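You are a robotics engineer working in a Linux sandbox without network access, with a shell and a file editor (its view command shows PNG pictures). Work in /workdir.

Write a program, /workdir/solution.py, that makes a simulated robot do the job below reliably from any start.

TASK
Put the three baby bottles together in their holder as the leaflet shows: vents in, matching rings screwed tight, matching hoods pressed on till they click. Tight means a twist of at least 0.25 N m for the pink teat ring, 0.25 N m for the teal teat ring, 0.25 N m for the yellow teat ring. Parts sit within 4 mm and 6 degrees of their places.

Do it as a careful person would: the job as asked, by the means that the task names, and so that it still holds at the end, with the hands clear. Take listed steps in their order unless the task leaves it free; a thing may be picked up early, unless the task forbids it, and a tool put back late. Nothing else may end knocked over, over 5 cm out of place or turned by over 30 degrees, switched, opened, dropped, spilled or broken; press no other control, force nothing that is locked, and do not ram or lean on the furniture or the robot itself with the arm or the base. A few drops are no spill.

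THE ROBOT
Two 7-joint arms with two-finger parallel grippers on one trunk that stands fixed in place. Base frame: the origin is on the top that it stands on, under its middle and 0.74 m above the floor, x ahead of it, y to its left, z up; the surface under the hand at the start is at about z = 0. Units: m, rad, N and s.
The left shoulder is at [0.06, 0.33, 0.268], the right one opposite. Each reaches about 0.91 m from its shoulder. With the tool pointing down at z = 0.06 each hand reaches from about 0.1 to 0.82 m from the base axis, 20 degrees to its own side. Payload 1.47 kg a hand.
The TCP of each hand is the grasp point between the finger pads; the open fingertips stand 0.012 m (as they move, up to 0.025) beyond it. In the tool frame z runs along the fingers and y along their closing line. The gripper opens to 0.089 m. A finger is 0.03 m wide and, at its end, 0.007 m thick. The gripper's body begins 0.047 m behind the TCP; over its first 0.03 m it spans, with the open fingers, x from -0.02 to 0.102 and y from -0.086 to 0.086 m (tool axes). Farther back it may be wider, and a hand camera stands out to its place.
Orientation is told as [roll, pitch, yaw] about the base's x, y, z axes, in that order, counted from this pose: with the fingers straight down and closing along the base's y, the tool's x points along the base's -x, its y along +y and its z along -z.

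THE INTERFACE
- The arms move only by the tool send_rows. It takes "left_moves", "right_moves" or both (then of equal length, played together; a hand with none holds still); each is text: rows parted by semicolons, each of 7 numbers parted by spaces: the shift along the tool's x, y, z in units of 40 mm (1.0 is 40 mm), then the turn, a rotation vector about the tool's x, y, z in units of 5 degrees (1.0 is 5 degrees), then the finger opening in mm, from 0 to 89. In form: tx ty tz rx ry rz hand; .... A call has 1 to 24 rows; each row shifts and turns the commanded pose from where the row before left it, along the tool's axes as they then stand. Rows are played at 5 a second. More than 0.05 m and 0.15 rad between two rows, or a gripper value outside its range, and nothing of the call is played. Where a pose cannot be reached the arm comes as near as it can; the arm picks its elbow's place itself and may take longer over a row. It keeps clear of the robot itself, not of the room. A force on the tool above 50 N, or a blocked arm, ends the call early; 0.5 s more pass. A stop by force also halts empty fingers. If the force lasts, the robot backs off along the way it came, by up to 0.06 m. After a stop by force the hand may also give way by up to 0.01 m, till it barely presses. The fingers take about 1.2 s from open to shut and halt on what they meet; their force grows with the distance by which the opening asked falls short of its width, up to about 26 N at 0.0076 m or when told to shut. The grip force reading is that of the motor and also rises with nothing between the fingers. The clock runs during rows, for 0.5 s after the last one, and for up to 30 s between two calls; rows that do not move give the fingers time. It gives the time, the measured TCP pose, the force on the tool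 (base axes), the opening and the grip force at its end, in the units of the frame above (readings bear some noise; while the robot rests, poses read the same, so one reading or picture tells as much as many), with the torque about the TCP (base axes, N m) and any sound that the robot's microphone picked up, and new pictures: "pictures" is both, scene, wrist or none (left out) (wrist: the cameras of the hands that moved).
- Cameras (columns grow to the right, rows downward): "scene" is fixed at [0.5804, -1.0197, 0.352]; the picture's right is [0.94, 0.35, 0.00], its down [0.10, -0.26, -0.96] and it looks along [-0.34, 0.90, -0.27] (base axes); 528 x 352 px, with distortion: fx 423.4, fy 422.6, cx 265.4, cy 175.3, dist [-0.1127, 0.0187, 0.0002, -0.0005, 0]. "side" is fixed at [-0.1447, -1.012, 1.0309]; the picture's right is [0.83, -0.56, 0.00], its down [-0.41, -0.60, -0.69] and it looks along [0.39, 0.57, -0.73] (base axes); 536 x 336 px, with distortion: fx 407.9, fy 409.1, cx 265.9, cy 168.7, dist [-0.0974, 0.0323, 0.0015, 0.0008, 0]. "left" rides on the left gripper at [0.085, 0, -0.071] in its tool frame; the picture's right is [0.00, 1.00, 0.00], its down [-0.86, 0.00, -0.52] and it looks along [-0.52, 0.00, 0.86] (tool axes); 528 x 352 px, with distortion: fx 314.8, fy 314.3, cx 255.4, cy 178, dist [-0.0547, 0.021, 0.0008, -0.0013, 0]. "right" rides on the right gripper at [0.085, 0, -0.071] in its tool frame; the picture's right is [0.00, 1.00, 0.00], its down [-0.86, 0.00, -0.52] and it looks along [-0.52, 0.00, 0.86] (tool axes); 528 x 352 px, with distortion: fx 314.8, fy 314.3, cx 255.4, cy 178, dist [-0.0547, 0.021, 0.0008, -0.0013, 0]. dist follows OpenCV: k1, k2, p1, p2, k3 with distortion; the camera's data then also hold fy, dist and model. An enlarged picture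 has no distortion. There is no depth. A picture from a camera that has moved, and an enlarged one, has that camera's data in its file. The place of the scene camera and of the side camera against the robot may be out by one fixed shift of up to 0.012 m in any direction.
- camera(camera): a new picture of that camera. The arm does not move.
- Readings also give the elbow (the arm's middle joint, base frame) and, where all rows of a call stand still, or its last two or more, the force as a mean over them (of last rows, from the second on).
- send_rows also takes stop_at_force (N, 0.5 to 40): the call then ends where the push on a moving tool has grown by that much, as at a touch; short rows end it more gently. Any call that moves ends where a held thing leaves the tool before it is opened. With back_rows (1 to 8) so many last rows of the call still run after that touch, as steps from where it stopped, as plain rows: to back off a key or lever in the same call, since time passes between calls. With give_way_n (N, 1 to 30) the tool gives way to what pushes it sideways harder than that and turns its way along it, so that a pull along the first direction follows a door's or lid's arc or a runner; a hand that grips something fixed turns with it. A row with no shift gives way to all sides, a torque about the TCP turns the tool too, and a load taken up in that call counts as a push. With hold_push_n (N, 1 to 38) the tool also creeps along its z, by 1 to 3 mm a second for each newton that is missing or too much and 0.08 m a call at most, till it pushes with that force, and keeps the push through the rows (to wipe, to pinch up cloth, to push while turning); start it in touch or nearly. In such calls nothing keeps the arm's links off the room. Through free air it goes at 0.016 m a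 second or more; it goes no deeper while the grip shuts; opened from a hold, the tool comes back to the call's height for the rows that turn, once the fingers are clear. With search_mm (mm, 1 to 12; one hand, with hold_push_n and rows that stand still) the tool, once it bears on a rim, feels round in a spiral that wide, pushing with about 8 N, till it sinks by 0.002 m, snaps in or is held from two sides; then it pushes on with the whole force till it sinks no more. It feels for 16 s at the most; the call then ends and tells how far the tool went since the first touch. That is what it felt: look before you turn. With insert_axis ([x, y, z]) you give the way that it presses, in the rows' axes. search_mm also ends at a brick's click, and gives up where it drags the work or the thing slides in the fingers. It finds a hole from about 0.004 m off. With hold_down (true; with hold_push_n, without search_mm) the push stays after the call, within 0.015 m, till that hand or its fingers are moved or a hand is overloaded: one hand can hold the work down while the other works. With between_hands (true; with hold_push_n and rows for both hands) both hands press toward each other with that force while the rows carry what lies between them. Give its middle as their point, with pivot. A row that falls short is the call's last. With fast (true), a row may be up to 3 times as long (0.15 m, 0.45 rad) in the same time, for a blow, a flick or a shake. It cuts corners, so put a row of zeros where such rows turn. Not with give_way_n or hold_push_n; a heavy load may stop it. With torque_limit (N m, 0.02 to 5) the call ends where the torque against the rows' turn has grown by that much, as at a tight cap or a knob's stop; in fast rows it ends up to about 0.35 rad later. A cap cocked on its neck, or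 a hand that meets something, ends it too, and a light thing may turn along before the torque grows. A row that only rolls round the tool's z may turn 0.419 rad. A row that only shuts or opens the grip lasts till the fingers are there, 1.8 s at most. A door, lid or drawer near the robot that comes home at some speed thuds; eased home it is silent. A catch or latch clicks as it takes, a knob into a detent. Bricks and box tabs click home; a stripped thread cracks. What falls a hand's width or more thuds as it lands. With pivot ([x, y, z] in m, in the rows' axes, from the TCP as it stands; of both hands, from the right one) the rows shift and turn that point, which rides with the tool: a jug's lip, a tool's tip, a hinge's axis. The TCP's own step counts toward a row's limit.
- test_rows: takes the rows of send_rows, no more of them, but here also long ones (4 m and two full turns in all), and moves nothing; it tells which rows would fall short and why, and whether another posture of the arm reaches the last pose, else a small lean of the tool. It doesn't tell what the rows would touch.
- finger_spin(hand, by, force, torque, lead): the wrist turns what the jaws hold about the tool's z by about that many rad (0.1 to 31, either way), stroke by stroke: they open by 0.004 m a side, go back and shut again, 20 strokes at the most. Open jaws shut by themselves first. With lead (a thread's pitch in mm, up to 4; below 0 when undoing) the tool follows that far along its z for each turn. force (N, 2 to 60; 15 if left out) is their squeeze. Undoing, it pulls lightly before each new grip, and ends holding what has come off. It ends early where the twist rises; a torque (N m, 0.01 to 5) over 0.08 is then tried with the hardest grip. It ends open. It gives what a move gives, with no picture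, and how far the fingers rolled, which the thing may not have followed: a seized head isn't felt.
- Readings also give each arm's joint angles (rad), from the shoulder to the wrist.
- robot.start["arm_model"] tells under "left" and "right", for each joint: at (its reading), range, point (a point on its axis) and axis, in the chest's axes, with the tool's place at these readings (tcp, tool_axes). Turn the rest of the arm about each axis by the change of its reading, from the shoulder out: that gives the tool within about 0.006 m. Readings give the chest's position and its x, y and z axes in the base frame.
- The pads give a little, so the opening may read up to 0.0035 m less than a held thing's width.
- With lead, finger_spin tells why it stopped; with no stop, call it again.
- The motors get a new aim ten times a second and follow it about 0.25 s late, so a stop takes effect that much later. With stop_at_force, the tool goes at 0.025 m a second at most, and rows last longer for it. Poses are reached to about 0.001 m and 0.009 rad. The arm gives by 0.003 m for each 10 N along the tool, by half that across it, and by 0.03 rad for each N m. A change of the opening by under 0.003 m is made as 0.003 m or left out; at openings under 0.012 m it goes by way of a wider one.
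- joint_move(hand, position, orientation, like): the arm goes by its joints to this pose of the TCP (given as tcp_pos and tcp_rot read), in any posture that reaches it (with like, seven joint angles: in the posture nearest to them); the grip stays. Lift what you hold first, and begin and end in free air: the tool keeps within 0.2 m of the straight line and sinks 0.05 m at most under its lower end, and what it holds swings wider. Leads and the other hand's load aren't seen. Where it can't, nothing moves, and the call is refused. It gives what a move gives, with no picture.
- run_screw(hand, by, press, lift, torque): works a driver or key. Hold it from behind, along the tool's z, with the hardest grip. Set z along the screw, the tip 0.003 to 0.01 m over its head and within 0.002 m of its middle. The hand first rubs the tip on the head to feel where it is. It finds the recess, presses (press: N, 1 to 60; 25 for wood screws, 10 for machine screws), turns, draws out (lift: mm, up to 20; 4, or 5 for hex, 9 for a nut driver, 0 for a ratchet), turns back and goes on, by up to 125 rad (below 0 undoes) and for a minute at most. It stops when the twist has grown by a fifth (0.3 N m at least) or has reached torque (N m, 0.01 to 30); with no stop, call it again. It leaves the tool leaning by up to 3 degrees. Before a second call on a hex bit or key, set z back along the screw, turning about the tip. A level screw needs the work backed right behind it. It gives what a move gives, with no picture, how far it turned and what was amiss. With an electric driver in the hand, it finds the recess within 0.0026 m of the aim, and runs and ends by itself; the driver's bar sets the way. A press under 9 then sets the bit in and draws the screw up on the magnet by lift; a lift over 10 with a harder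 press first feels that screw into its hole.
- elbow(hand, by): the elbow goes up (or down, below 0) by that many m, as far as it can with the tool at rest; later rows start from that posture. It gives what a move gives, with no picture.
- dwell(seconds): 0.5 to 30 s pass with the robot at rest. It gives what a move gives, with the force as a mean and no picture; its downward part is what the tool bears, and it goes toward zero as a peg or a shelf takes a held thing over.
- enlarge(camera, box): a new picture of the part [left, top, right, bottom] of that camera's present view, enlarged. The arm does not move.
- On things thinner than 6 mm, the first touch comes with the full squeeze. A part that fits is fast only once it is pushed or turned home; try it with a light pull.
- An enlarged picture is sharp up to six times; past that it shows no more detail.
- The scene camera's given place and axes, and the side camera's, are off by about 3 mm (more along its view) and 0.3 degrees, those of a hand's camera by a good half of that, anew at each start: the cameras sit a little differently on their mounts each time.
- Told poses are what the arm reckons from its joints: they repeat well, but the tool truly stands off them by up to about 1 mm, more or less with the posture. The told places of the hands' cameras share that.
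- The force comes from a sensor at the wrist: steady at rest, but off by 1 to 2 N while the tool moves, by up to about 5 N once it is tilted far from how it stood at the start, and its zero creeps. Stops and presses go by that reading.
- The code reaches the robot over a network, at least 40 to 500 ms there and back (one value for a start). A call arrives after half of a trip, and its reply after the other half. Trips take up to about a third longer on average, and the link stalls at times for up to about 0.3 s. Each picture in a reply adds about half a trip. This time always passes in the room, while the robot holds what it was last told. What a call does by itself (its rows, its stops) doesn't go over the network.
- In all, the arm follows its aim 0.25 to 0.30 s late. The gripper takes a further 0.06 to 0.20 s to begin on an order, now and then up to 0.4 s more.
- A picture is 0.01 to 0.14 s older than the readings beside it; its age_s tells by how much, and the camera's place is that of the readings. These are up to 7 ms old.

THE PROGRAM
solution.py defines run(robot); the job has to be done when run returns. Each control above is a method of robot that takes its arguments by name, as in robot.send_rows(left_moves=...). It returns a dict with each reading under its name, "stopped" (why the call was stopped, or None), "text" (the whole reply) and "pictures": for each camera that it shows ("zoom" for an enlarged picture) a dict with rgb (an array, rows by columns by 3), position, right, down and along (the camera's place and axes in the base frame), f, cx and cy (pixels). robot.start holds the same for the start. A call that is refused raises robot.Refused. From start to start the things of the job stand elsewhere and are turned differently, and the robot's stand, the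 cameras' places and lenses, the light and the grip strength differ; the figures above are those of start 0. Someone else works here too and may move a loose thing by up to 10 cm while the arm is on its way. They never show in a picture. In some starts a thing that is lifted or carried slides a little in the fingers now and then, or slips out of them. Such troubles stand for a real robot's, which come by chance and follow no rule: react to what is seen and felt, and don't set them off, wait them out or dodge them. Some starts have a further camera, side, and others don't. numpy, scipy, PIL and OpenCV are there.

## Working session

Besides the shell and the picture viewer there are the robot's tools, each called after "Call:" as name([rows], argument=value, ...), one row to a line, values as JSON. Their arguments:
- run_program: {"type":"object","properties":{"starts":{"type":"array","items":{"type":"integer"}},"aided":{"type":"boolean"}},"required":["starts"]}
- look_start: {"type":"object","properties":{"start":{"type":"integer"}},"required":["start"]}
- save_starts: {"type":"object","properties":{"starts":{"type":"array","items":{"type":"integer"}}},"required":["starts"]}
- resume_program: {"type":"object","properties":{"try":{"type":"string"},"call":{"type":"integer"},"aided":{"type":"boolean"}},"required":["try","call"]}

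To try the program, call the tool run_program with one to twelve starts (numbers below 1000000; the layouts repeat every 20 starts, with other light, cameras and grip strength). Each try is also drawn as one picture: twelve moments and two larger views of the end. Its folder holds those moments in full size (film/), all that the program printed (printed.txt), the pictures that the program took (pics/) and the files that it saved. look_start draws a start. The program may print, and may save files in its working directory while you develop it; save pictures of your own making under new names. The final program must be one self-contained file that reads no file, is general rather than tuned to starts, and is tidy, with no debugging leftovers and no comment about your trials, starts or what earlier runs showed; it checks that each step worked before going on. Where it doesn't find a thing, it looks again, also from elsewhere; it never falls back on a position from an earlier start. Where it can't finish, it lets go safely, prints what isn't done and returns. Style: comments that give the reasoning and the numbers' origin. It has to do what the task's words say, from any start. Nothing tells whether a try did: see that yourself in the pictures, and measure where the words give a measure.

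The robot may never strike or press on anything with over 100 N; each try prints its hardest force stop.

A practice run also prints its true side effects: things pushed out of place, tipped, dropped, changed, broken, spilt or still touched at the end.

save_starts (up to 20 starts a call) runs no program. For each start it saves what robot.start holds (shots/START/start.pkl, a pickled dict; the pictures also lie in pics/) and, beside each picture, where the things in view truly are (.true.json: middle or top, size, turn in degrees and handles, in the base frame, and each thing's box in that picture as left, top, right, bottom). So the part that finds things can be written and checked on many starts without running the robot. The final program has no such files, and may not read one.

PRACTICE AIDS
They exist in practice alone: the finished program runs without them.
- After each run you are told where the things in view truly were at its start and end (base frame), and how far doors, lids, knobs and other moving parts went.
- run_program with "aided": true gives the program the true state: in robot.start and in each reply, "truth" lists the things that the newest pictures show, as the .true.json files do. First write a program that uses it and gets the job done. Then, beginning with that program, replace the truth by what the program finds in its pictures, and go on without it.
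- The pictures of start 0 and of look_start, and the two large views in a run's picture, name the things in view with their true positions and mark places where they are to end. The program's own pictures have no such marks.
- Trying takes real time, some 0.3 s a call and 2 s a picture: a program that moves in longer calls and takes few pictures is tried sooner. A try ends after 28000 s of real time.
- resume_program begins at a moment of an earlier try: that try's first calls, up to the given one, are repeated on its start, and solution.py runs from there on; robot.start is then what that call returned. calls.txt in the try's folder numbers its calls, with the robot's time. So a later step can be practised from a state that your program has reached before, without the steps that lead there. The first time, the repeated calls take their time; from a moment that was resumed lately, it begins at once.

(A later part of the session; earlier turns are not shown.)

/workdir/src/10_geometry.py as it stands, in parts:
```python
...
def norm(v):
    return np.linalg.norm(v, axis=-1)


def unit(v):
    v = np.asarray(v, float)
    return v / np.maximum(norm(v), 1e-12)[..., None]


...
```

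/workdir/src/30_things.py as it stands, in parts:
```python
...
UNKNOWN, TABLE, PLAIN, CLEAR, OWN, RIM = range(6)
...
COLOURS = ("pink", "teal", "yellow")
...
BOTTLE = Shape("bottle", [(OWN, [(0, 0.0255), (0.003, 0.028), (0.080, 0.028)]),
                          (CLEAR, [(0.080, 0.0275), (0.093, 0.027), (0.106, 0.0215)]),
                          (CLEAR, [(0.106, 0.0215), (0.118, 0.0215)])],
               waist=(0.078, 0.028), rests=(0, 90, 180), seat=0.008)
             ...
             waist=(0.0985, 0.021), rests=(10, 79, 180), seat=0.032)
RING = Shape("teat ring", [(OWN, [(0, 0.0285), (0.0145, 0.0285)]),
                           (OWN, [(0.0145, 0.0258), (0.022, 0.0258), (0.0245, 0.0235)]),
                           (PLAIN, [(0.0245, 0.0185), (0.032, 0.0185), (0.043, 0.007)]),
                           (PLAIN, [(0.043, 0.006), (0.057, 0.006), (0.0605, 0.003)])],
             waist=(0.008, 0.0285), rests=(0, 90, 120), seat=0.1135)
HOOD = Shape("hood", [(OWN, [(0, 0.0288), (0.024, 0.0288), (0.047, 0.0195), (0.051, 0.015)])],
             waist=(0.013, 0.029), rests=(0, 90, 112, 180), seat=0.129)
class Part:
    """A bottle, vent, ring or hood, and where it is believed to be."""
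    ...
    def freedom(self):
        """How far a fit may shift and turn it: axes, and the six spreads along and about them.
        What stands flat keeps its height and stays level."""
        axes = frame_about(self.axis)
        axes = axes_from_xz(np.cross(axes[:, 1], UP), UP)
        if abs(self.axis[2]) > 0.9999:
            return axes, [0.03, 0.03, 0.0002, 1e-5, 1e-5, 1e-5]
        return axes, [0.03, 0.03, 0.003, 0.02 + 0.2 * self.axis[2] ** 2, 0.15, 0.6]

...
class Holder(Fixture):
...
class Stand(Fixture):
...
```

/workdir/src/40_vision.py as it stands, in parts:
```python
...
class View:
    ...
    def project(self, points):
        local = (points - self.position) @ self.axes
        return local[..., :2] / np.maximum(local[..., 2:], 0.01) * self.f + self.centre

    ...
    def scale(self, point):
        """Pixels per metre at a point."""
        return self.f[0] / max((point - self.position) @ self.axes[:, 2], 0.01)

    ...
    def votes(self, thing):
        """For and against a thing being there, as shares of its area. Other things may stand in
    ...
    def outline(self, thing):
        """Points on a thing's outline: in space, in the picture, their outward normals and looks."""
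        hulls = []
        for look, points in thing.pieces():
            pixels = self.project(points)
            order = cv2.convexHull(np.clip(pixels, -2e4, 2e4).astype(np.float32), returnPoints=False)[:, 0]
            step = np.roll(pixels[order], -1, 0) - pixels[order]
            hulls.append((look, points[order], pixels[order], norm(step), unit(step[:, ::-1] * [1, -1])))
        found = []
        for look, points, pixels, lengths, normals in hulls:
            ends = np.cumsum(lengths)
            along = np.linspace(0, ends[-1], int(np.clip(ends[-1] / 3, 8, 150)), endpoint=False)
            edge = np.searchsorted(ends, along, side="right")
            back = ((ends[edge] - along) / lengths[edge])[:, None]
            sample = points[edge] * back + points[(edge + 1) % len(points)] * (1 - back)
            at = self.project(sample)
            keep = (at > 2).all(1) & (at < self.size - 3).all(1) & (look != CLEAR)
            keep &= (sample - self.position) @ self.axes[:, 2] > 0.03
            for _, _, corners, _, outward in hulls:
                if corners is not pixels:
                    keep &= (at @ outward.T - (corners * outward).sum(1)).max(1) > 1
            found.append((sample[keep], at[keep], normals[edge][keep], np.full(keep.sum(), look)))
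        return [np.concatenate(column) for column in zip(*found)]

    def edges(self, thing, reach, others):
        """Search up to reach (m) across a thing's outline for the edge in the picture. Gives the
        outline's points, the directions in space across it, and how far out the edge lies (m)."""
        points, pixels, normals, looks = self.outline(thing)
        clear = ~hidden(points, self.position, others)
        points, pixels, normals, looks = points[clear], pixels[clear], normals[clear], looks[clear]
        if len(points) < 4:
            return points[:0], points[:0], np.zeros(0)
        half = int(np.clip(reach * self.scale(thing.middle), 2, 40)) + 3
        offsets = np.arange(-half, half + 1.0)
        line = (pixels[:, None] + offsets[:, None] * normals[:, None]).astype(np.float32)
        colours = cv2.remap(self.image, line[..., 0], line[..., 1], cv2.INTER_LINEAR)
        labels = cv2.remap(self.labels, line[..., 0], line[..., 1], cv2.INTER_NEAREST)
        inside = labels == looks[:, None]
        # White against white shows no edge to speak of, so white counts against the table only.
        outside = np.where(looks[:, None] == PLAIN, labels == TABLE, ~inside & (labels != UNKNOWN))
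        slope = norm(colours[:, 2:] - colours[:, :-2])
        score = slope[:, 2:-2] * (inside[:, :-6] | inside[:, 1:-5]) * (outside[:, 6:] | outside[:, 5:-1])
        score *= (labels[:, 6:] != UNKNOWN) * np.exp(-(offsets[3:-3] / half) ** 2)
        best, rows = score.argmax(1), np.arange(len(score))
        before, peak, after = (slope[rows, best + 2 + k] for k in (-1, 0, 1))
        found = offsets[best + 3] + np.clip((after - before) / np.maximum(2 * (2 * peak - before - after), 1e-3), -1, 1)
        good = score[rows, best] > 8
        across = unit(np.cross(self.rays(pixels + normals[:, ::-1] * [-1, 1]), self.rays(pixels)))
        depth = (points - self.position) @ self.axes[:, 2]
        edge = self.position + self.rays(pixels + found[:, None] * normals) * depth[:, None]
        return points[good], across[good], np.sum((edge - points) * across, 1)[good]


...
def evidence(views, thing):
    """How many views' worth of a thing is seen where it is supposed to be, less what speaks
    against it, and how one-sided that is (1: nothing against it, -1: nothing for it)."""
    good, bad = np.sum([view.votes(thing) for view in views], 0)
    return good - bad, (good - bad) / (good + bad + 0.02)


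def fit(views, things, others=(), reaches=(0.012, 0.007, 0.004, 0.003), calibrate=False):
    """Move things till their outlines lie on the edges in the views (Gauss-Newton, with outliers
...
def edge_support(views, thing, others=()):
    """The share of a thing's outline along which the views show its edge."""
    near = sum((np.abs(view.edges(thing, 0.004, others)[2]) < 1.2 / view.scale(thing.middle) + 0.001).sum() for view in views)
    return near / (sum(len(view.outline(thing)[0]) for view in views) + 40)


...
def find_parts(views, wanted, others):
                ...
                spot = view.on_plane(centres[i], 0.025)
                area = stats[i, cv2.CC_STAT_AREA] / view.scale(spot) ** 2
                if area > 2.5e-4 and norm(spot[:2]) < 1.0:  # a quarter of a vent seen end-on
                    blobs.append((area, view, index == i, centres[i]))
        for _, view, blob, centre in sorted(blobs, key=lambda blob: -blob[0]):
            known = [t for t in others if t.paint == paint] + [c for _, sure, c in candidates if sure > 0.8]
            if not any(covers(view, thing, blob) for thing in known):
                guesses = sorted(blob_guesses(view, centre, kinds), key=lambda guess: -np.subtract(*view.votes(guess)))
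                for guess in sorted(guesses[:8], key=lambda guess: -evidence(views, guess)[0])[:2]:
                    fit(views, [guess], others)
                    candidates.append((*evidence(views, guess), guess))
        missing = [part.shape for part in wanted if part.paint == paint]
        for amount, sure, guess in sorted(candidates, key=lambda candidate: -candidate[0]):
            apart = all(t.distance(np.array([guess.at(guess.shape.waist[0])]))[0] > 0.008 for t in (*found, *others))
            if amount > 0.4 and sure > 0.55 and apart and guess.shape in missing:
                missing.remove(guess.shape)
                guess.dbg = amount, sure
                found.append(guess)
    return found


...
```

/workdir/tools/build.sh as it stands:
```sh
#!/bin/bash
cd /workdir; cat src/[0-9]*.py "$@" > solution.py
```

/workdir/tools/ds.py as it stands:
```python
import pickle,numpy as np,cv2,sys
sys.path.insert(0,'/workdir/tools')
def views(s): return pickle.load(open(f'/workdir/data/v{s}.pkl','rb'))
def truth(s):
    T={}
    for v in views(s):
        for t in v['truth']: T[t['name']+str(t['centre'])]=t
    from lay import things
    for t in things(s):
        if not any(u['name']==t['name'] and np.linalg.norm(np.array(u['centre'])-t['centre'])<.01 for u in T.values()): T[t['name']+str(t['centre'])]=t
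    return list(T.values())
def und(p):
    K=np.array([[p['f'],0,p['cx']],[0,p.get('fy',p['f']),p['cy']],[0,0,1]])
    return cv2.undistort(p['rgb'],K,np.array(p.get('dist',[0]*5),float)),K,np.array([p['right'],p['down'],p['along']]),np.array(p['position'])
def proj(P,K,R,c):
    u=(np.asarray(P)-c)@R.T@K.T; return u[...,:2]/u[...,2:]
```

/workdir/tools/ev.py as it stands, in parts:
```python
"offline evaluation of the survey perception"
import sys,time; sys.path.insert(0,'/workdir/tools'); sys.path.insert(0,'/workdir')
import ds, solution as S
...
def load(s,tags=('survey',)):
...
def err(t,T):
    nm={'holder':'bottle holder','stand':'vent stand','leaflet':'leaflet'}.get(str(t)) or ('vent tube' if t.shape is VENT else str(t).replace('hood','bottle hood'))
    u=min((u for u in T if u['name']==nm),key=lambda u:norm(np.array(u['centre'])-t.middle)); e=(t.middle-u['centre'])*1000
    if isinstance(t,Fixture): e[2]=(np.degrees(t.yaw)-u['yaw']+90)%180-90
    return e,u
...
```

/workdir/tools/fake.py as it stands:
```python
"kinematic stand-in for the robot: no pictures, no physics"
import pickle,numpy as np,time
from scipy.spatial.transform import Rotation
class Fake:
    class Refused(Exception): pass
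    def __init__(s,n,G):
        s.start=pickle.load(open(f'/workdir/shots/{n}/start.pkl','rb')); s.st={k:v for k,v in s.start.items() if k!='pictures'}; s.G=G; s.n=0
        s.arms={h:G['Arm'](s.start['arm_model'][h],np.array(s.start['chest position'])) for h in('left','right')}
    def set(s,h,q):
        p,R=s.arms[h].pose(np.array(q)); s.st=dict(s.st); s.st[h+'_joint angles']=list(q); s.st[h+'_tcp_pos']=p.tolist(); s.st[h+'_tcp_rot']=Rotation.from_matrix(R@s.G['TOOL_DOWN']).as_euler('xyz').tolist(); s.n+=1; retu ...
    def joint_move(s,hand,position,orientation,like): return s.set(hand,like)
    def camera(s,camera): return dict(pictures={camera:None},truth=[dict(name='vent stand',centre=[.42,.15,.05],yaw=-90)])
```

View /workdir/out/ev0.png

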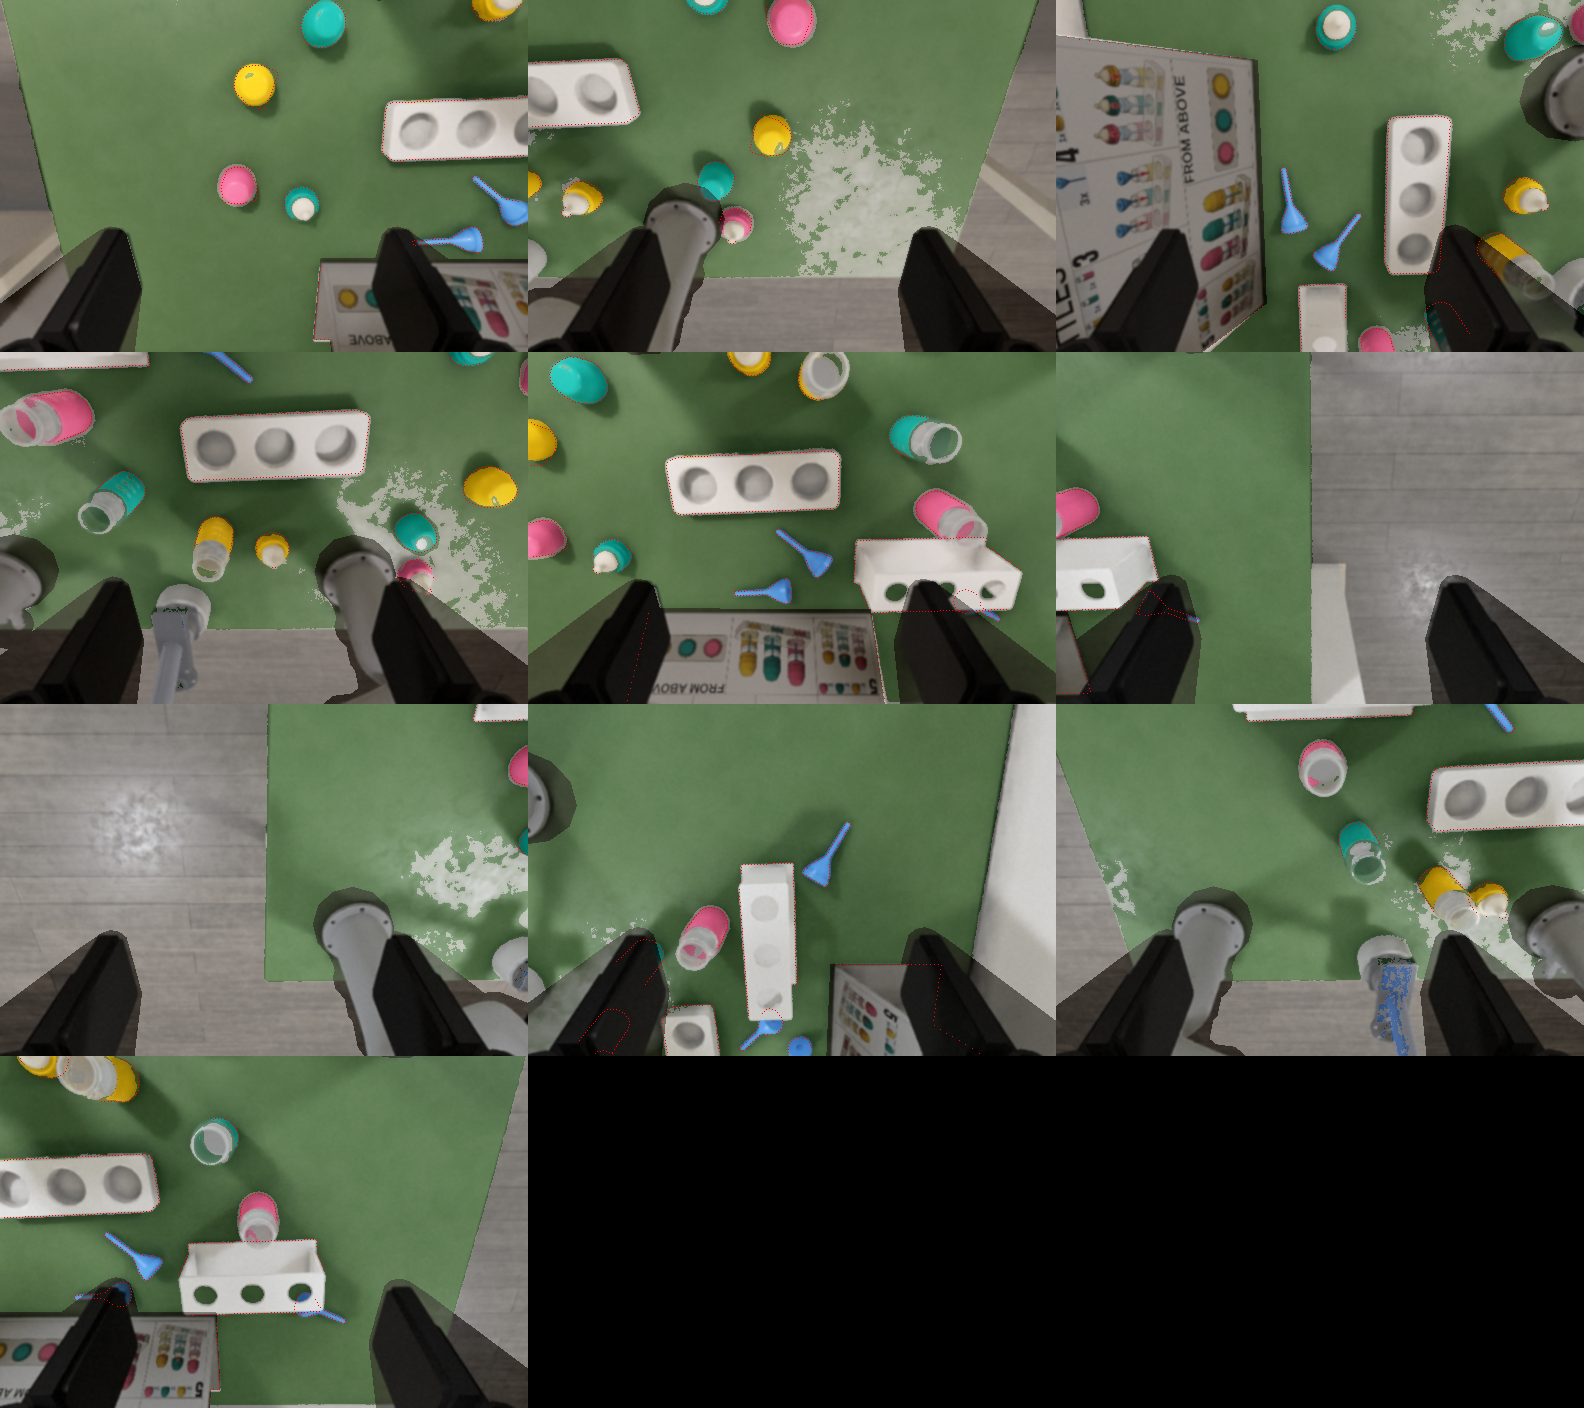

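```bash
cd /workdir && cat > tools/bias.py <<'EOF'
import sys; sys.path.insert(0,'/workdir/tools')
from ev import *
SH={'bottle':BOTTLE,'teat ring':RING,'bottle hood':HOOD}
rec={}
for s in map(int,sys.argv[1:]):
    V,mounts=load(s); T=ds.truth(s); P=[];F=[]
    for t in T:
        c,_,k=t['name'].partition(' ')
        if c in COLOURS and k in SH and t['tilt']<1:
            p=Part(SH[k],c,np.array(t['centre'])*[1,1,0]); p.freedom=lambda:(np.eye(3),[1e-5]*6); P.append(p); rec.setdefault(('cz',k),[]).append(t['centre'][2])
        if t['name']=='bottle holder': F.append(Holder(t['centre'],np.radians(t['yaw'])))
        if t['name']=='vent stand': F.append(Stand(t['centre'],np.radians(t['yaw'])))
    fit(V,P,F,reaches=(.005,.003,.003,.003),calibrate=True)
    if s<4: print(s,{h:(m*[1e3,1e3,1e3,57,57,57]).round(2).tolist() for h,m in mounts.items()})
    for v in V:
        for p in P:
            pts,ac,off=v.edges(p,.004,[o for o in P+F if o is not p])
            for q,a,o in zip(pts,ac,off): rec.setdefault(p.shape.name,[]).append((q[2],a[2],o*1000,o*v.scale(p.middle),COLOURS.index(p.colour)))
        for p in F[:1]:
            pts,ac,off=v.edges(p,.004,P+F[1:])
            for q,a,o in zip(pts,ac,off): rec.setdefault('holder',[]).append((q[2],a[2],o*1000,o*v.scale(p.middle),0))
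for k,r in rec.items():
    r=np.array(r)
    if k[0]=='cz': print(k,r.mean().round(4)); continue
    print(k,'by colour',[np.median(r[r[:,4]==c,2]).round(2) for c in range(3) if (r[:,4]==c).any()])
    zs=np.round(r[:,0]/.004)*.004
    for z in np.unique(zs):
        o=' z %.3f'%z
        for lo,hi in((-1,-.2),(-.2,.2),(.2,1)):
            m=(zs==z)&(r[:,1]>lo)&(r[:,1]<=hi)
            o+='  |%5d %5.2f (%.2f)'%(m.sum(),np.median(r[m,2]),1.48*np.median(np.abs(r[m,2]-np.median(r[m,2])))) if m.sum()>20 else '  |'+' '*18
        print(o)
EOF
time python3 tools/bias.py 0 1 2 3 4 5 6 7 8 9 10 11
```

```text
0 {'left': [0.27, -0.2, 2.49, -0.08, 0.03, 0.19], 'right': [0.19, 0.48, -1.49, 0.06, -0.06, 0.02]}
1 {'left': [1.08, 1.35, 1.46, -0.06, 0.1, 0.02], 'right': [1.33, 0.26, -1.52, 0.0, 0.1, -0.13]}
2 {'left': [0.97, 1.66, 1.61, -0.09, 0.16, -0.01], 'right': [-0.08, 0.35, 1.85, -0.12, 0.0, 0.14]}
3 {'left': [-0.52, 0.69, 3.51, 0.1, 0.05, -0.22], 'right': [0.31, 0.45, 0.39, 0.0, -0.04, 0.01]}
('cz', 'bottle') 0.059
('cz', 'teat ring') 0.031
('cz', 'bottle hood') 0.026
hood by colour [np.float64(0.13), np.float64(-0.04), np.float64(0.14)]
 z -0.000  | 1623  0.17 (0.50)  | 1057  0.03 (0.40)  |                  
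 z 0.004  |                    |  136  0.05 (0.46)  |                  
 z 0.008  |                    |  107  0.08 (0.36)  |                  
 z 0.012  |                    |  134  0.05 (0.41)  |                  
 z 0.016  |                    |  123  0.11 (0.41)  |                  
 z 0.020  |                    |   95  0.05 (0.41)  |                  
 z 0.024  |                    | 1096 -0.04 (0.32)  |  828  0.03 (0.40)
 z 0.028  |                    |                    |   76  0.30 (0.52)
 z 0.032  |                    |                    |   87  0.45 (0.61)
 z 0.036  |                    |                    |  107  0.45 (0.53)
 z 0.040  |                    |                    |   61  0.65 (0.75)
 z 0.044  |                    |                    |   93  0.42 (0.53)
 z 0.048  |                    |                    |  735  0.30 (0.38)
 z 0.052  |                    |                    |                  
teat ring by colour [np.float64(-0.3), np.float64(-0.33), np.float64(-0.2)]
 z -0.000  | 1505 -0.00 (0.55)  | 1022 -0.60 (1.35)  |                  
 z 0.004  |                    |  136 -0.30 (0.96)  |                  
 z 0.008  |                    |  101 -0.77 (1.87)  |                  
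 z 0.012  |                    |  134 -0.71 (1.71)  |                  
 z 0.016  |                    |  843 -0.84 (1.17)  |   48 -0.56 (0.60)
 z 0.020  |                    |                    |                  
 z 0.024  |                    |                    |                  
 z 0.032  |                    |                    |                  
 z 0.052  |                    |                    |                  
 z 0.056  |                    |   49 -0.26 (0.56)  |  176 -0.41 (0.38)
 z 0.060  |                    |                    |   25 -0.47 (0.33)
holder by colour [np.float64(0.9)]
 z 0.000  | 2034  0.62 (0.77)  | 2520  0.54 (1.39)  |                  
 z 0.004  |                    |   51  1.10 (0.76)  |                  
 z 0.008  |                    |   55  1.16 (0.73)  |                  
 z 0.012  |                    |   43  0.99 (1.01)  |                  
 z 0.016  |                    |   61  1.04 (0.88)  |                  
 z 0.020  |                    |   37  1.14 (0.81)  |                  
 z 0.024  |                    |   45  1.14 (0.77)  |                  
 z 0.028  |                    |   68  1.61 (0.59)  |                  
 z 0.032  |                    |  895  1.44 (0.43)  | 3980  0.95 (0.64)
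bottle by colour [np.float64(0.08), np.float64(-0.03), np.float64(0.1)]
 z -0.000  |  104  0.17 (0.50)  |                    |                  
 z 0.004  | 2050 -0.00 (0.45)  | 1279 -0.05 (0.43)  |                  
 z 0.008  |                    |  168  0.04 (0.39)  |                  
 z 0.012  |                    |  179  0.08 (0.41)  |                  
 z 0.016  |                    |  163  0.07 (0.44)  |                  
 z 0.020  |                    |  159  0.13 (0.38)  |                  
 z 0.024  |                    |  159  0.13 (0.51)  |                  
 z 0.028  |                    |  153  0.12 (0.44)  |                  
 z 0.032  |                    |  166  0.19 (0.43)  |                  
 z 0.036  |                    |  156  0.15 (0.44)  |                  
 z 0.040  |                    |  139  0.19 (0.35)  |                  
 z 0.044  |                    |  144  0.11 (0.47)  |                  
 z 0.048  |                    |  144  0.19 (0.44)  |                  
 z 0.052  |                    |  129  0.20 (0.37)  |                  
 z 0.056  |                    |  127  0.23 (0.41)  |                  
 z 0.060  |                    |  113  0.33 (0.48)  |                  
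 z 0.064  |                    |   89  0.27 (0.41)  |                  
 z 0.068  |                    |   50  0.48 (0.52)  |                  
 z 0.072  |                    |                    |                  
real	0m7.580s
user	0m7.740s
sys	0m0.262s
```

```bash
cd /workdir && cat > /tmp/r.py <<'EOF'
import sys; sys.path.insert(0,'/workdir/tools')
from ev import *
SH={'bottle':BOTTLE,'teat ring':RING,'bottle hood':HOOD}
tiles=[]
for s in (0,12,5):
    V,mounts=load(s); T=ds.truth(s); P=[]
    for t in T:
        c,_,k=t['name'].partition(' ')
        if c in COLOURS and k in SH and t['tilt']<1:
            p=Part(SH[k],c,np.array(t['centre'])*[1,1,0]); p.freedom=lambda:(np.eye(3),[1e-5]*6); P.append(p)
            if k=='teat ring': print(t)
    fit(V,P,[],reaches=(.005,.003,.003,.003),calibrate=True)
    for p in P:
        if p.shape is not RING: continue
        n=0
        for v in sorted(V,key=lambda v:-v.votes(p)[0]*v.scale(p.middle))[:4]:
            c=v.project(p.middle); K=5; M=np.array([[K,0,150-K*c[0]],[0,K,150-K*c[1]]])
            im=cv2.warpAffine(v.image,M,(300,300),flags=cv2.INTER_CUBIC).clip(0,255).astype(np.uint8)
            for u in v.outline(p)[1]: cv2.circle(im,tuple((M@[*u,1]).round().astype(int)),1,(255,0,0),-1)
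            pts,ac,off=v.edges(p,.004,[])
            for u in v.project(pts+ac*off[:,None]): cv2.circle(im,tuple((M@[*u,1]).round().astype(int)),1,(0,0,255),-1)
            tiles.append(im)
tiles=tiles[:30]
cv2.imwrite('out/r.png',np.vstack([np.hstack(tiles[i:i+6]) for i in range(0,24,6)])[...,::-1])
EOF
python3 /tmp/r.py | head -4
```

```text
{'name': 'pink teat ring', 'centre': [0.076, -0.432, 0.031], 'size': [0.057, 0.057, 0.061], 'yaw': -81.0, 'tilt': 0, 'foot_top_z': [0.0, 0.061]}
{'name': 'teal teat ring', 'centre': [0.446, -0.421, 0.031], 'size': [0.057, 0.057, 0.061], 'yaw': 90.0, 'tilt': 0, 'foot_top_z': [0.0, 0.061]}
{'name': 'yellow teat ring', 'centre': [0.133, -0.169, 0.031], 'size': [0.057, 0.057, 0.061], 'yaw': -109.0, 'tilt': 0, 'foot_top_z': [0.0, 0.061]}
{'name': 'pink teat ring', 'centre': [0.086, -0.501, 0.031], 'size': [0.057, 0.057, 0.061], 'yaw': -134.0, 'tilt': 0, 'foot_top_z': [0.0, 0.061]}
```

View /workdir/out/r.png

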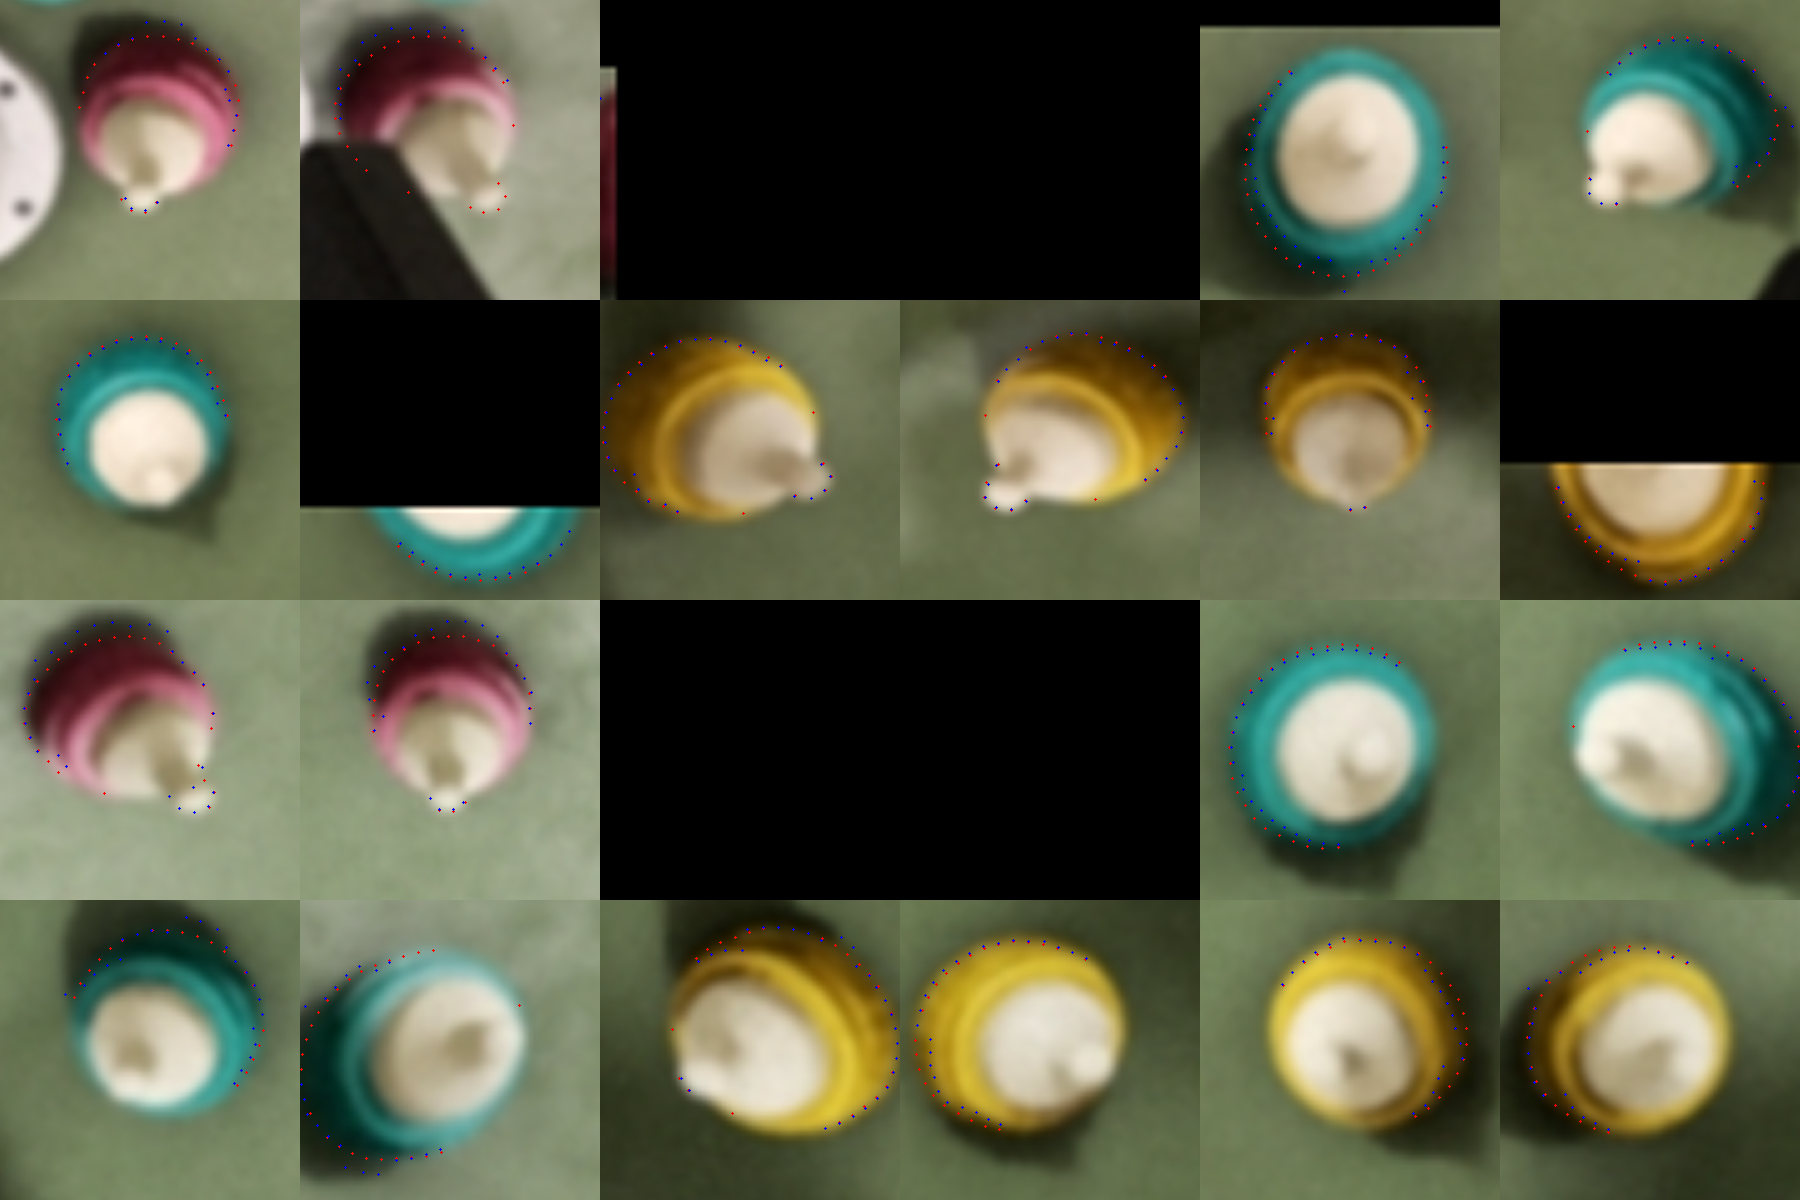

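```bash
cd /workdir && python3 - <<'EOF'
import re
s=open('src/40_vision.py').read()
s=s.replace("""            for _, _, corners, _, outward in hulls:
                if corners is not pixels:
                    keep &= (at @ outward.T - (corners * outward).sum(1)).max(1) > 1
""","""            for _, _, corners, _, outward in hulls:
                if corners is not pixels:  # not within another piece, nor where two pieces meet
                    out = [(u @ outward.T - (corners * outward).sum(1)).max(1) for u in (at, at + 2 * normals[edge])]
                    keep &= (out[0] > -0.05) & (out[1] > 1.2)
""")
s=s.replace("""        slope = norm(colours[:, 2:] - colours[:, :-2])
""","""        # A shadow's edge changes the brightness alone, so for colours little but the hue counts.
        change, beyond = colours[:, 2:] - colours[:, :-2], unit(np.roll(colours, -2, 1)[:, 1:-1] + 2)
        slope = norm(change - np.where(looks == PLAIN, 0, SH)[:, None, None] * beyond * np.sum(change * beyond, 2, keepdims=True))
""")
s=s.replace("good = score[rows, best] > 8","good = score[rows, best] > 5")
s=s.replace("DISC = ","import os; SH=float(os.environ.get('SH',.85))\nDISC = ")
open('src/40_vision.py','w').write(s)
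EOF
tools/build.sh; for sh in 0 0.7 0.9; do echo SH $sh; SH=$sh python3 tools/bias.py 4 5 6 7 8 9 10 11 12| grep -E "colour|z -0.000|z 0.016|z 0.024|z 0.048|z 0.004" ; done
```

```text
SH 0
teat ring by colour [np.float64(-0.19), np.float64(-0.09), np.float64(-0.07)]
 z 0.004  |                    |   99 -0.31 (1.09)  |                  
 z 0.016  |                    |  676 -0.72 (1.01)  |  469  0.13 (0.55)
 z 0.024  |                    |                    |  109  0.66 (0.81)
 z 0.048  |                    |                    |                  
hood by colour [np.float64(0.12), np.float64(-0.03), np.float64(0.16)]
 z 0.004  |                    |  102  0.07 (0.43)  |                  
 z 0.016  |                    |   99  0.19 (0.35)  |                  
 z 0.024  |                    |  863 -0.06 (0.31)  |  749  0.03 (0.38)
 z 0.048  |                    |                    |  592  0.30 (0.41)
holder by colour [np.float64(0.94)]
 z 0.004  |                    |   37  1.12 (0.84)  |                  
 z 0.016  |                    |   47  1.15 (0.96)  |                  
 z 0.024  |                    |   35  1.20 (0.96)  |                  
bottle by colour [np.float64(0.1), np.float64(-0.05), np.float64(0.15)]
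 z -0.000  |   77  0.19 (0.60)  |                    |                  
 z 0.004  | 1528  0.00 (0.48)  |  905 -0.04 (0.42)  |                  
 z 0.016  |                    |  125  0.08 (0.48)  |                  
 z 0.024  |                    |  116  0.16 (0.50)  |                  
 z 0.048  |                    |  116  0.19 (0.42)  |                  
SH 0.7
teat ring by colour [np.float64(0.06), np.float64(-0.23), np.float64(0.16)]
 z 0.004  |                    |   98 -0.11 (0.72)  |                  
 z 0.016  |                    |  674 -0.14 (0.67)  |  473  0.32 (0.48)
 z 0.024  |                    |                    |  136  1.03 (0.54)
 z 0.048  |                    |                    |                  
hood by colour [np.float64(0.28), np.float64(-0.12), np.float64(0.31)]
 z -0.000  | 1297  0.29 (0.51)  |  888  0.17 (0.50)  |                  
 z 0.004  |                    |  101  0.18 (0.52)  |                  
 z 0.016  |                    |  100  0.25 (0.41)  |                  
 z 0.024  |                    |  861  0.02 (0.37)  |  751 -0.00 (0.41)
 z 0.048  |                    |                    |  590  0.44 (0.50)
holder by colour [np.float64(0.96)]
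 z 0.004  |                    |   35  1.11 (1.04)  |                  
 z 0.016  |                    |   46  1.11 (0.99)  |                  
 z 0.024  |                    |   33  1.18 (0.91)  |                  
bottle by colour [np.float64(0.25), np.float64(-0.08), np.float64(0.26)]
 z -0.000  |   78  0.29 (0.47)  |                    |                  
 z 0.004  | 1515  0.08 (0.47)  |  904  0.02 (0.44)  |                  
 z 0.016  |                    |  124  0.13 (0.47)  |                  
 z 0.024  |                    |  113  0.21 (0.61)  |                  
 z 0.048  |                    |  113  0.26 (0.55)  |                  
SH 0.9
teat ring by colour [np.float64(0.11), np.float64(-0.26), np.float64(0.4)]
 z 0.004  |                    |   98 -0.05 (1.32)  |                  
 z 0.016  |                    |  678  0.04 (0.70)  |  470  0.41 (0.65)
 z 0.024  |                    |                    |  131  1.20 (0.65)
 z 0.048  |                    |                    |                  
hood by colour [np.float64(0.37), np.float64(-0.19), np.float64(0.63)]
 z 0.004  |                    |  100  0.25 (0.99)  |                  
 z 0.016  |                    |  103  0.36 (0.90)  |                  
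 z 0.024  |                    |  861  0.12 (0.56)  |  746 -0.11 (0.66)
 z 0.048  |                    |                    |  591  0.53 (0.66)
holder by colour [np.float64(0.94)]
 z 0.004  |                    |   39  0.97 (1.04)  |                  
 z 0.016  |                    |   49  1.07 (1.02)  |                  
 z 0.024  |                    |   35  1.04 (0.84)  |                  
bottle by colour [np.float64(0.34), np.float64(-0.08), np.float64(0.79)]
 z -0.000  |   78  0.39 (0.70)  |                    |                  
 z 0.004  | 1490  0.18 (0.77)  |  894  0.11 (0.68)  |                  
 z 0.016  |                    |  131  0.17 (0.85)  |                  
 z 0.024  |                    |  114  0.20 (0.81)  |                  
 z 0.048  |                    |  115  0.16 (0.74)  |                  
```

```bash
cd /workdir && python3 - <<'EOF'
s=open('src/40_vision.py').read()
s=s.replace("import os; SH=float(os.environ.get('SH',.85))\n","").replace("0, SH)","0, 0.7)")
s=s.replace("""        good = score[rows, best] > 5
""","""        found -= 0.5 * (looks == PLAIN)  # white blooms by half a pixel
        good = score[rows, best] > 5
""")
s=s.replace("""                for guess in sorted(guesses[:8], key=lambda guess: -evidence(views, guess)[0])[:2]:
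                    fit(views, [guess], others)
                    candidates.append((*evidence(views, guess), guess))
""","""                best = sorted(guesses[:8], key=lambda guess: -evidence(views, guess)[0])[:2]
                for guess in best + [g for g in guesses[:16] if g.tilt == 0 and g not in best]:
                    fit(views, [guess], others)
                    amount, sure = evidence(views, guess)
                    candidates.append((amount * (0.3 + edge_support(views, guess, others)), sure, guess))
""")
s=s.replace("if amount > 0.4 and sure","if amount > 0.3 and sure")
open('src/40_vision.py','w').write(s)
s=open('src/30_things.py').read()
s=s.replace("(0.022, 0.0258), (0.0245, 0.0235)]","(0.023, 0.026), (0.0255, 0.024)]").replace("(PLAIN, [(0.0245, 0.0185), (0.032","(PLAIN, [(0.0255, 0.0185), (0.032")
s=s.replace("(0.047, 0.0195), (0.051, 0.015)","(0.0475, 0.0197), (0.0515, 0.015)")
s=s.replace("[0.03, 0.03, 0.003, 0.02 + 0.2 * self.axis[2] ** 2, 0.15, 0.6]","[0.03, 0.03, 0.002, 0.02 + 0.2 * self.axis[2] ** 2, 0.04, 0.6]")
open('src/30_things.py','w').write(s)
EOF
tools/build.sh; (python3 tools/ev.py 0 1 2 3 4 5 6 7 8 9 > /tmp/a.txt & python3 tools/ev.py 10 11 12 13 14 15 16 17 18 19 > /tmp/b.txt; wait); cat /tmp/a.txt /tmp/b.txt
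```

```text
 0 l [ 2.5 -0.8  0.2] 0.63 0.2 h [0.3 0.  0.3] 0.86 0.4 s [ 1.1  0.  -0.7] 0.75 0.32 ? n 12 min 1.02 0.78 rms 1.1>0.9 max 1.4 t 1 5 1
 1 l [-834.4   23.2   -4.6] 0.18 0.17 h [ 1.8 -0.8  0.1] 0.72 0.28 s [-2.3  3.4  0.1] 0.57 0.02 ? n 12 min 0.87 0.60 rms 3.3>1.7 max 3.3 t 1 12 2
 2 l [-0.  -0.2  0.5] 0.58 0.18 h [ 0.1 -0.2 -0.3] 0.71 0.3 s [-3.4 -4.9  0.6] 0.55 0.1 ytp n 12 min 1.50 0.64 rms 2.6>1.2 max 1.8 t 1 7 1
 3 l [ 3.1 -1.7 -0.2] 0.63 0.2 h [ 0.  -0.5 -0.4] 0.84 0.39 s [ 1.  -2.1 -0.2] 0.77 0.16 ? n 11 min 1.54 0.91 rms 1.1>0.9 max 1.3 t 1 3 1
 4 l [ 4.  -0.4 -0.7] 0.59 0.16 h [0.2 0.3 0.3] 0.59 0.42 s [-0.2 -0.1 -0.1] 0.69 0.07 ? n 12 min 0.64 0.67 rms 3.0>1.2 max 2.2 t 1 5 2
 5 l [ 2.4 -0.1 -0.2] 0.48 0.13 h [0.4 0.8 0.3] 0.84 0.36 s [-0.7 -1.   0.1] 0.73 0.12 ? n 12 min 1.19 0.90 rms 2.4>1.4 max 2.4 t 2 3 1
 6 l [-823.1  304.    -2. ] 0.18 0.18 h [ 0.1  1.3 -0.5] 0.56 0.4 s [ 0.3  1.  -0.7] 0.57 0.04 ? n 12 min 0.79 0.66 rms 3.7>1.1 max 1.9 t 2 13 1
 7 l [ 2.7 -1.8  0.5] 0.5 0.18 h [-0.3 -1.6 -2.5] 0.44 0.29 s [ 0.7 -3.6 -0.5] 0.57 0.03 ytp n 12 min 0.81 0.78 rms 3.3>1.7 max 3.7 t 1 8 1
 8 l [ 5.2  0.  -0.2] 0.34 0.2 h [1.  0.7 0.7] 0.68 0.3 s [ 0.9 -2.5  0.9] 0.56 0.15 ? n 12 min 1.03 0.70 rms 77.9>77.5 max 268.4 t 1 4 1
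     yellow bottle [  96.9 -250.3   -0. ] 0.0 0 [1.16, 0.7]
 9 l [1.9 0.9 0.2] 0.62 0.29 h [ 1.4  0.4 -1. ] 0.68 0.34 s [ 0.3  2.1 -0.3] 0.73 0.13 ? n 12 min 1.08 0.71 rms 3.5>1.5 max 2.4 t 1 6 1
mean [1.41, -2.85, -0.36] sd [10.2, 26.39, 0.29]
10 l [-834.3  162.9   -3.5] 0.19 0.19 h [ 0.5 -1.   0.2] 0.76 0.43 s [ 0.2 -2.2  0.4] 0.68 0.14 ? n 12 min 0.93 0.84 rms 2.8>1.5 max 2.2 t 1 9 1
11 l [4.5 1.6 0.5] 0.59 0.18 h [1.4 1.9 0.5] 0.63 0.39 s [0.1 1.  0.1] 0.76 0.01 ? n 12 min 0.85 0.64 rms 2.6>1.2 max 2.3 t 1 6 1
12 l [1.3 0.3 0.8] 0.51 0.16 h [ 0.5 -1.   0.5] 0.57 0.28 s [-0.3 -0.3 -0.1] 0.7 0.04 pty n 12 min 1.29 0.63 rms 3.3>1.8 max 3.6 t 1 6 2
13 l [-0.2  1.6 -0.2] 0.39 0.03 h [-1.1  0.4 -0.7] 0.62 0.3 s [-1.7 -0.9 -0.6] 0.7 0.32 ? n 12 min 1.43 0.74 rms 2.4>1.4 max 1.9 t 1 5 2
14 l [ 3.7 -1.   0.5] 0.59 0.07 h [-0.4 -1.6  0. ] 0.84 0.43 s [-0.5  0.8 -0. ] 0.85 0.02 ? n 12 min 1.56 0.73 rms 1.4>1.1 max 1.6 t 1 6 2
15 l [-0.4  0.2  0.4] 0.68 0.4 h [-0.5  0.3 -0.3] 0.71 0.36 s [-0.7  1.4 -0.7] 0.78 0.1 pty n 12 min 1.87 0.86 rms 1.9>1.5 max 2.3 t 1 5 2
16 l [ 1.3 -4.1  0.3] 0.54 0.27 h [ 0.3 -0.2 -0.3] 0.76 0.29 s [-2.  -1.6  0.3] 0.67 0.05 ? n 12 min 1.07 0.70 rms 2.7>1.5 max 2.3 t 1 5 1
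17 l [ 2.  -1.8  0.8] 0.56 0.19 h [-0.1 -1.2  0. ] 0.85 0.33 s [-0.4 -0.  -0. ] 0.77 0.03 ? n 12 min 1.05 0.78 rms 1.3>1.1 max 1.9 t 1 6 1
18 l [-828.9 -288.     1.8] 0.16 0.15 h [ 1.9 -1.1  0.3] 0.74 0.24 s [-0.3 -0.2  1.1] 0.57 0.02 pty n 12 min 1.31 0.80 rms 2.3>1.3 max 1.8 t 1 10 1
19 l [ 4.1  0.9 -0.1] 0.61 0.19 h [ 1.4 -0.4 -0.2] 0.82 0.37 s [ 0.5  1.2 -0.6] 0.7 0.03 ? n 12 min 2.55 0.81 rms 2.9>2.0 max 2.8 t 2 4 1
mean [-0.2, -0.28, -0.34] sd [1.02, 0.7, 0.3]
```

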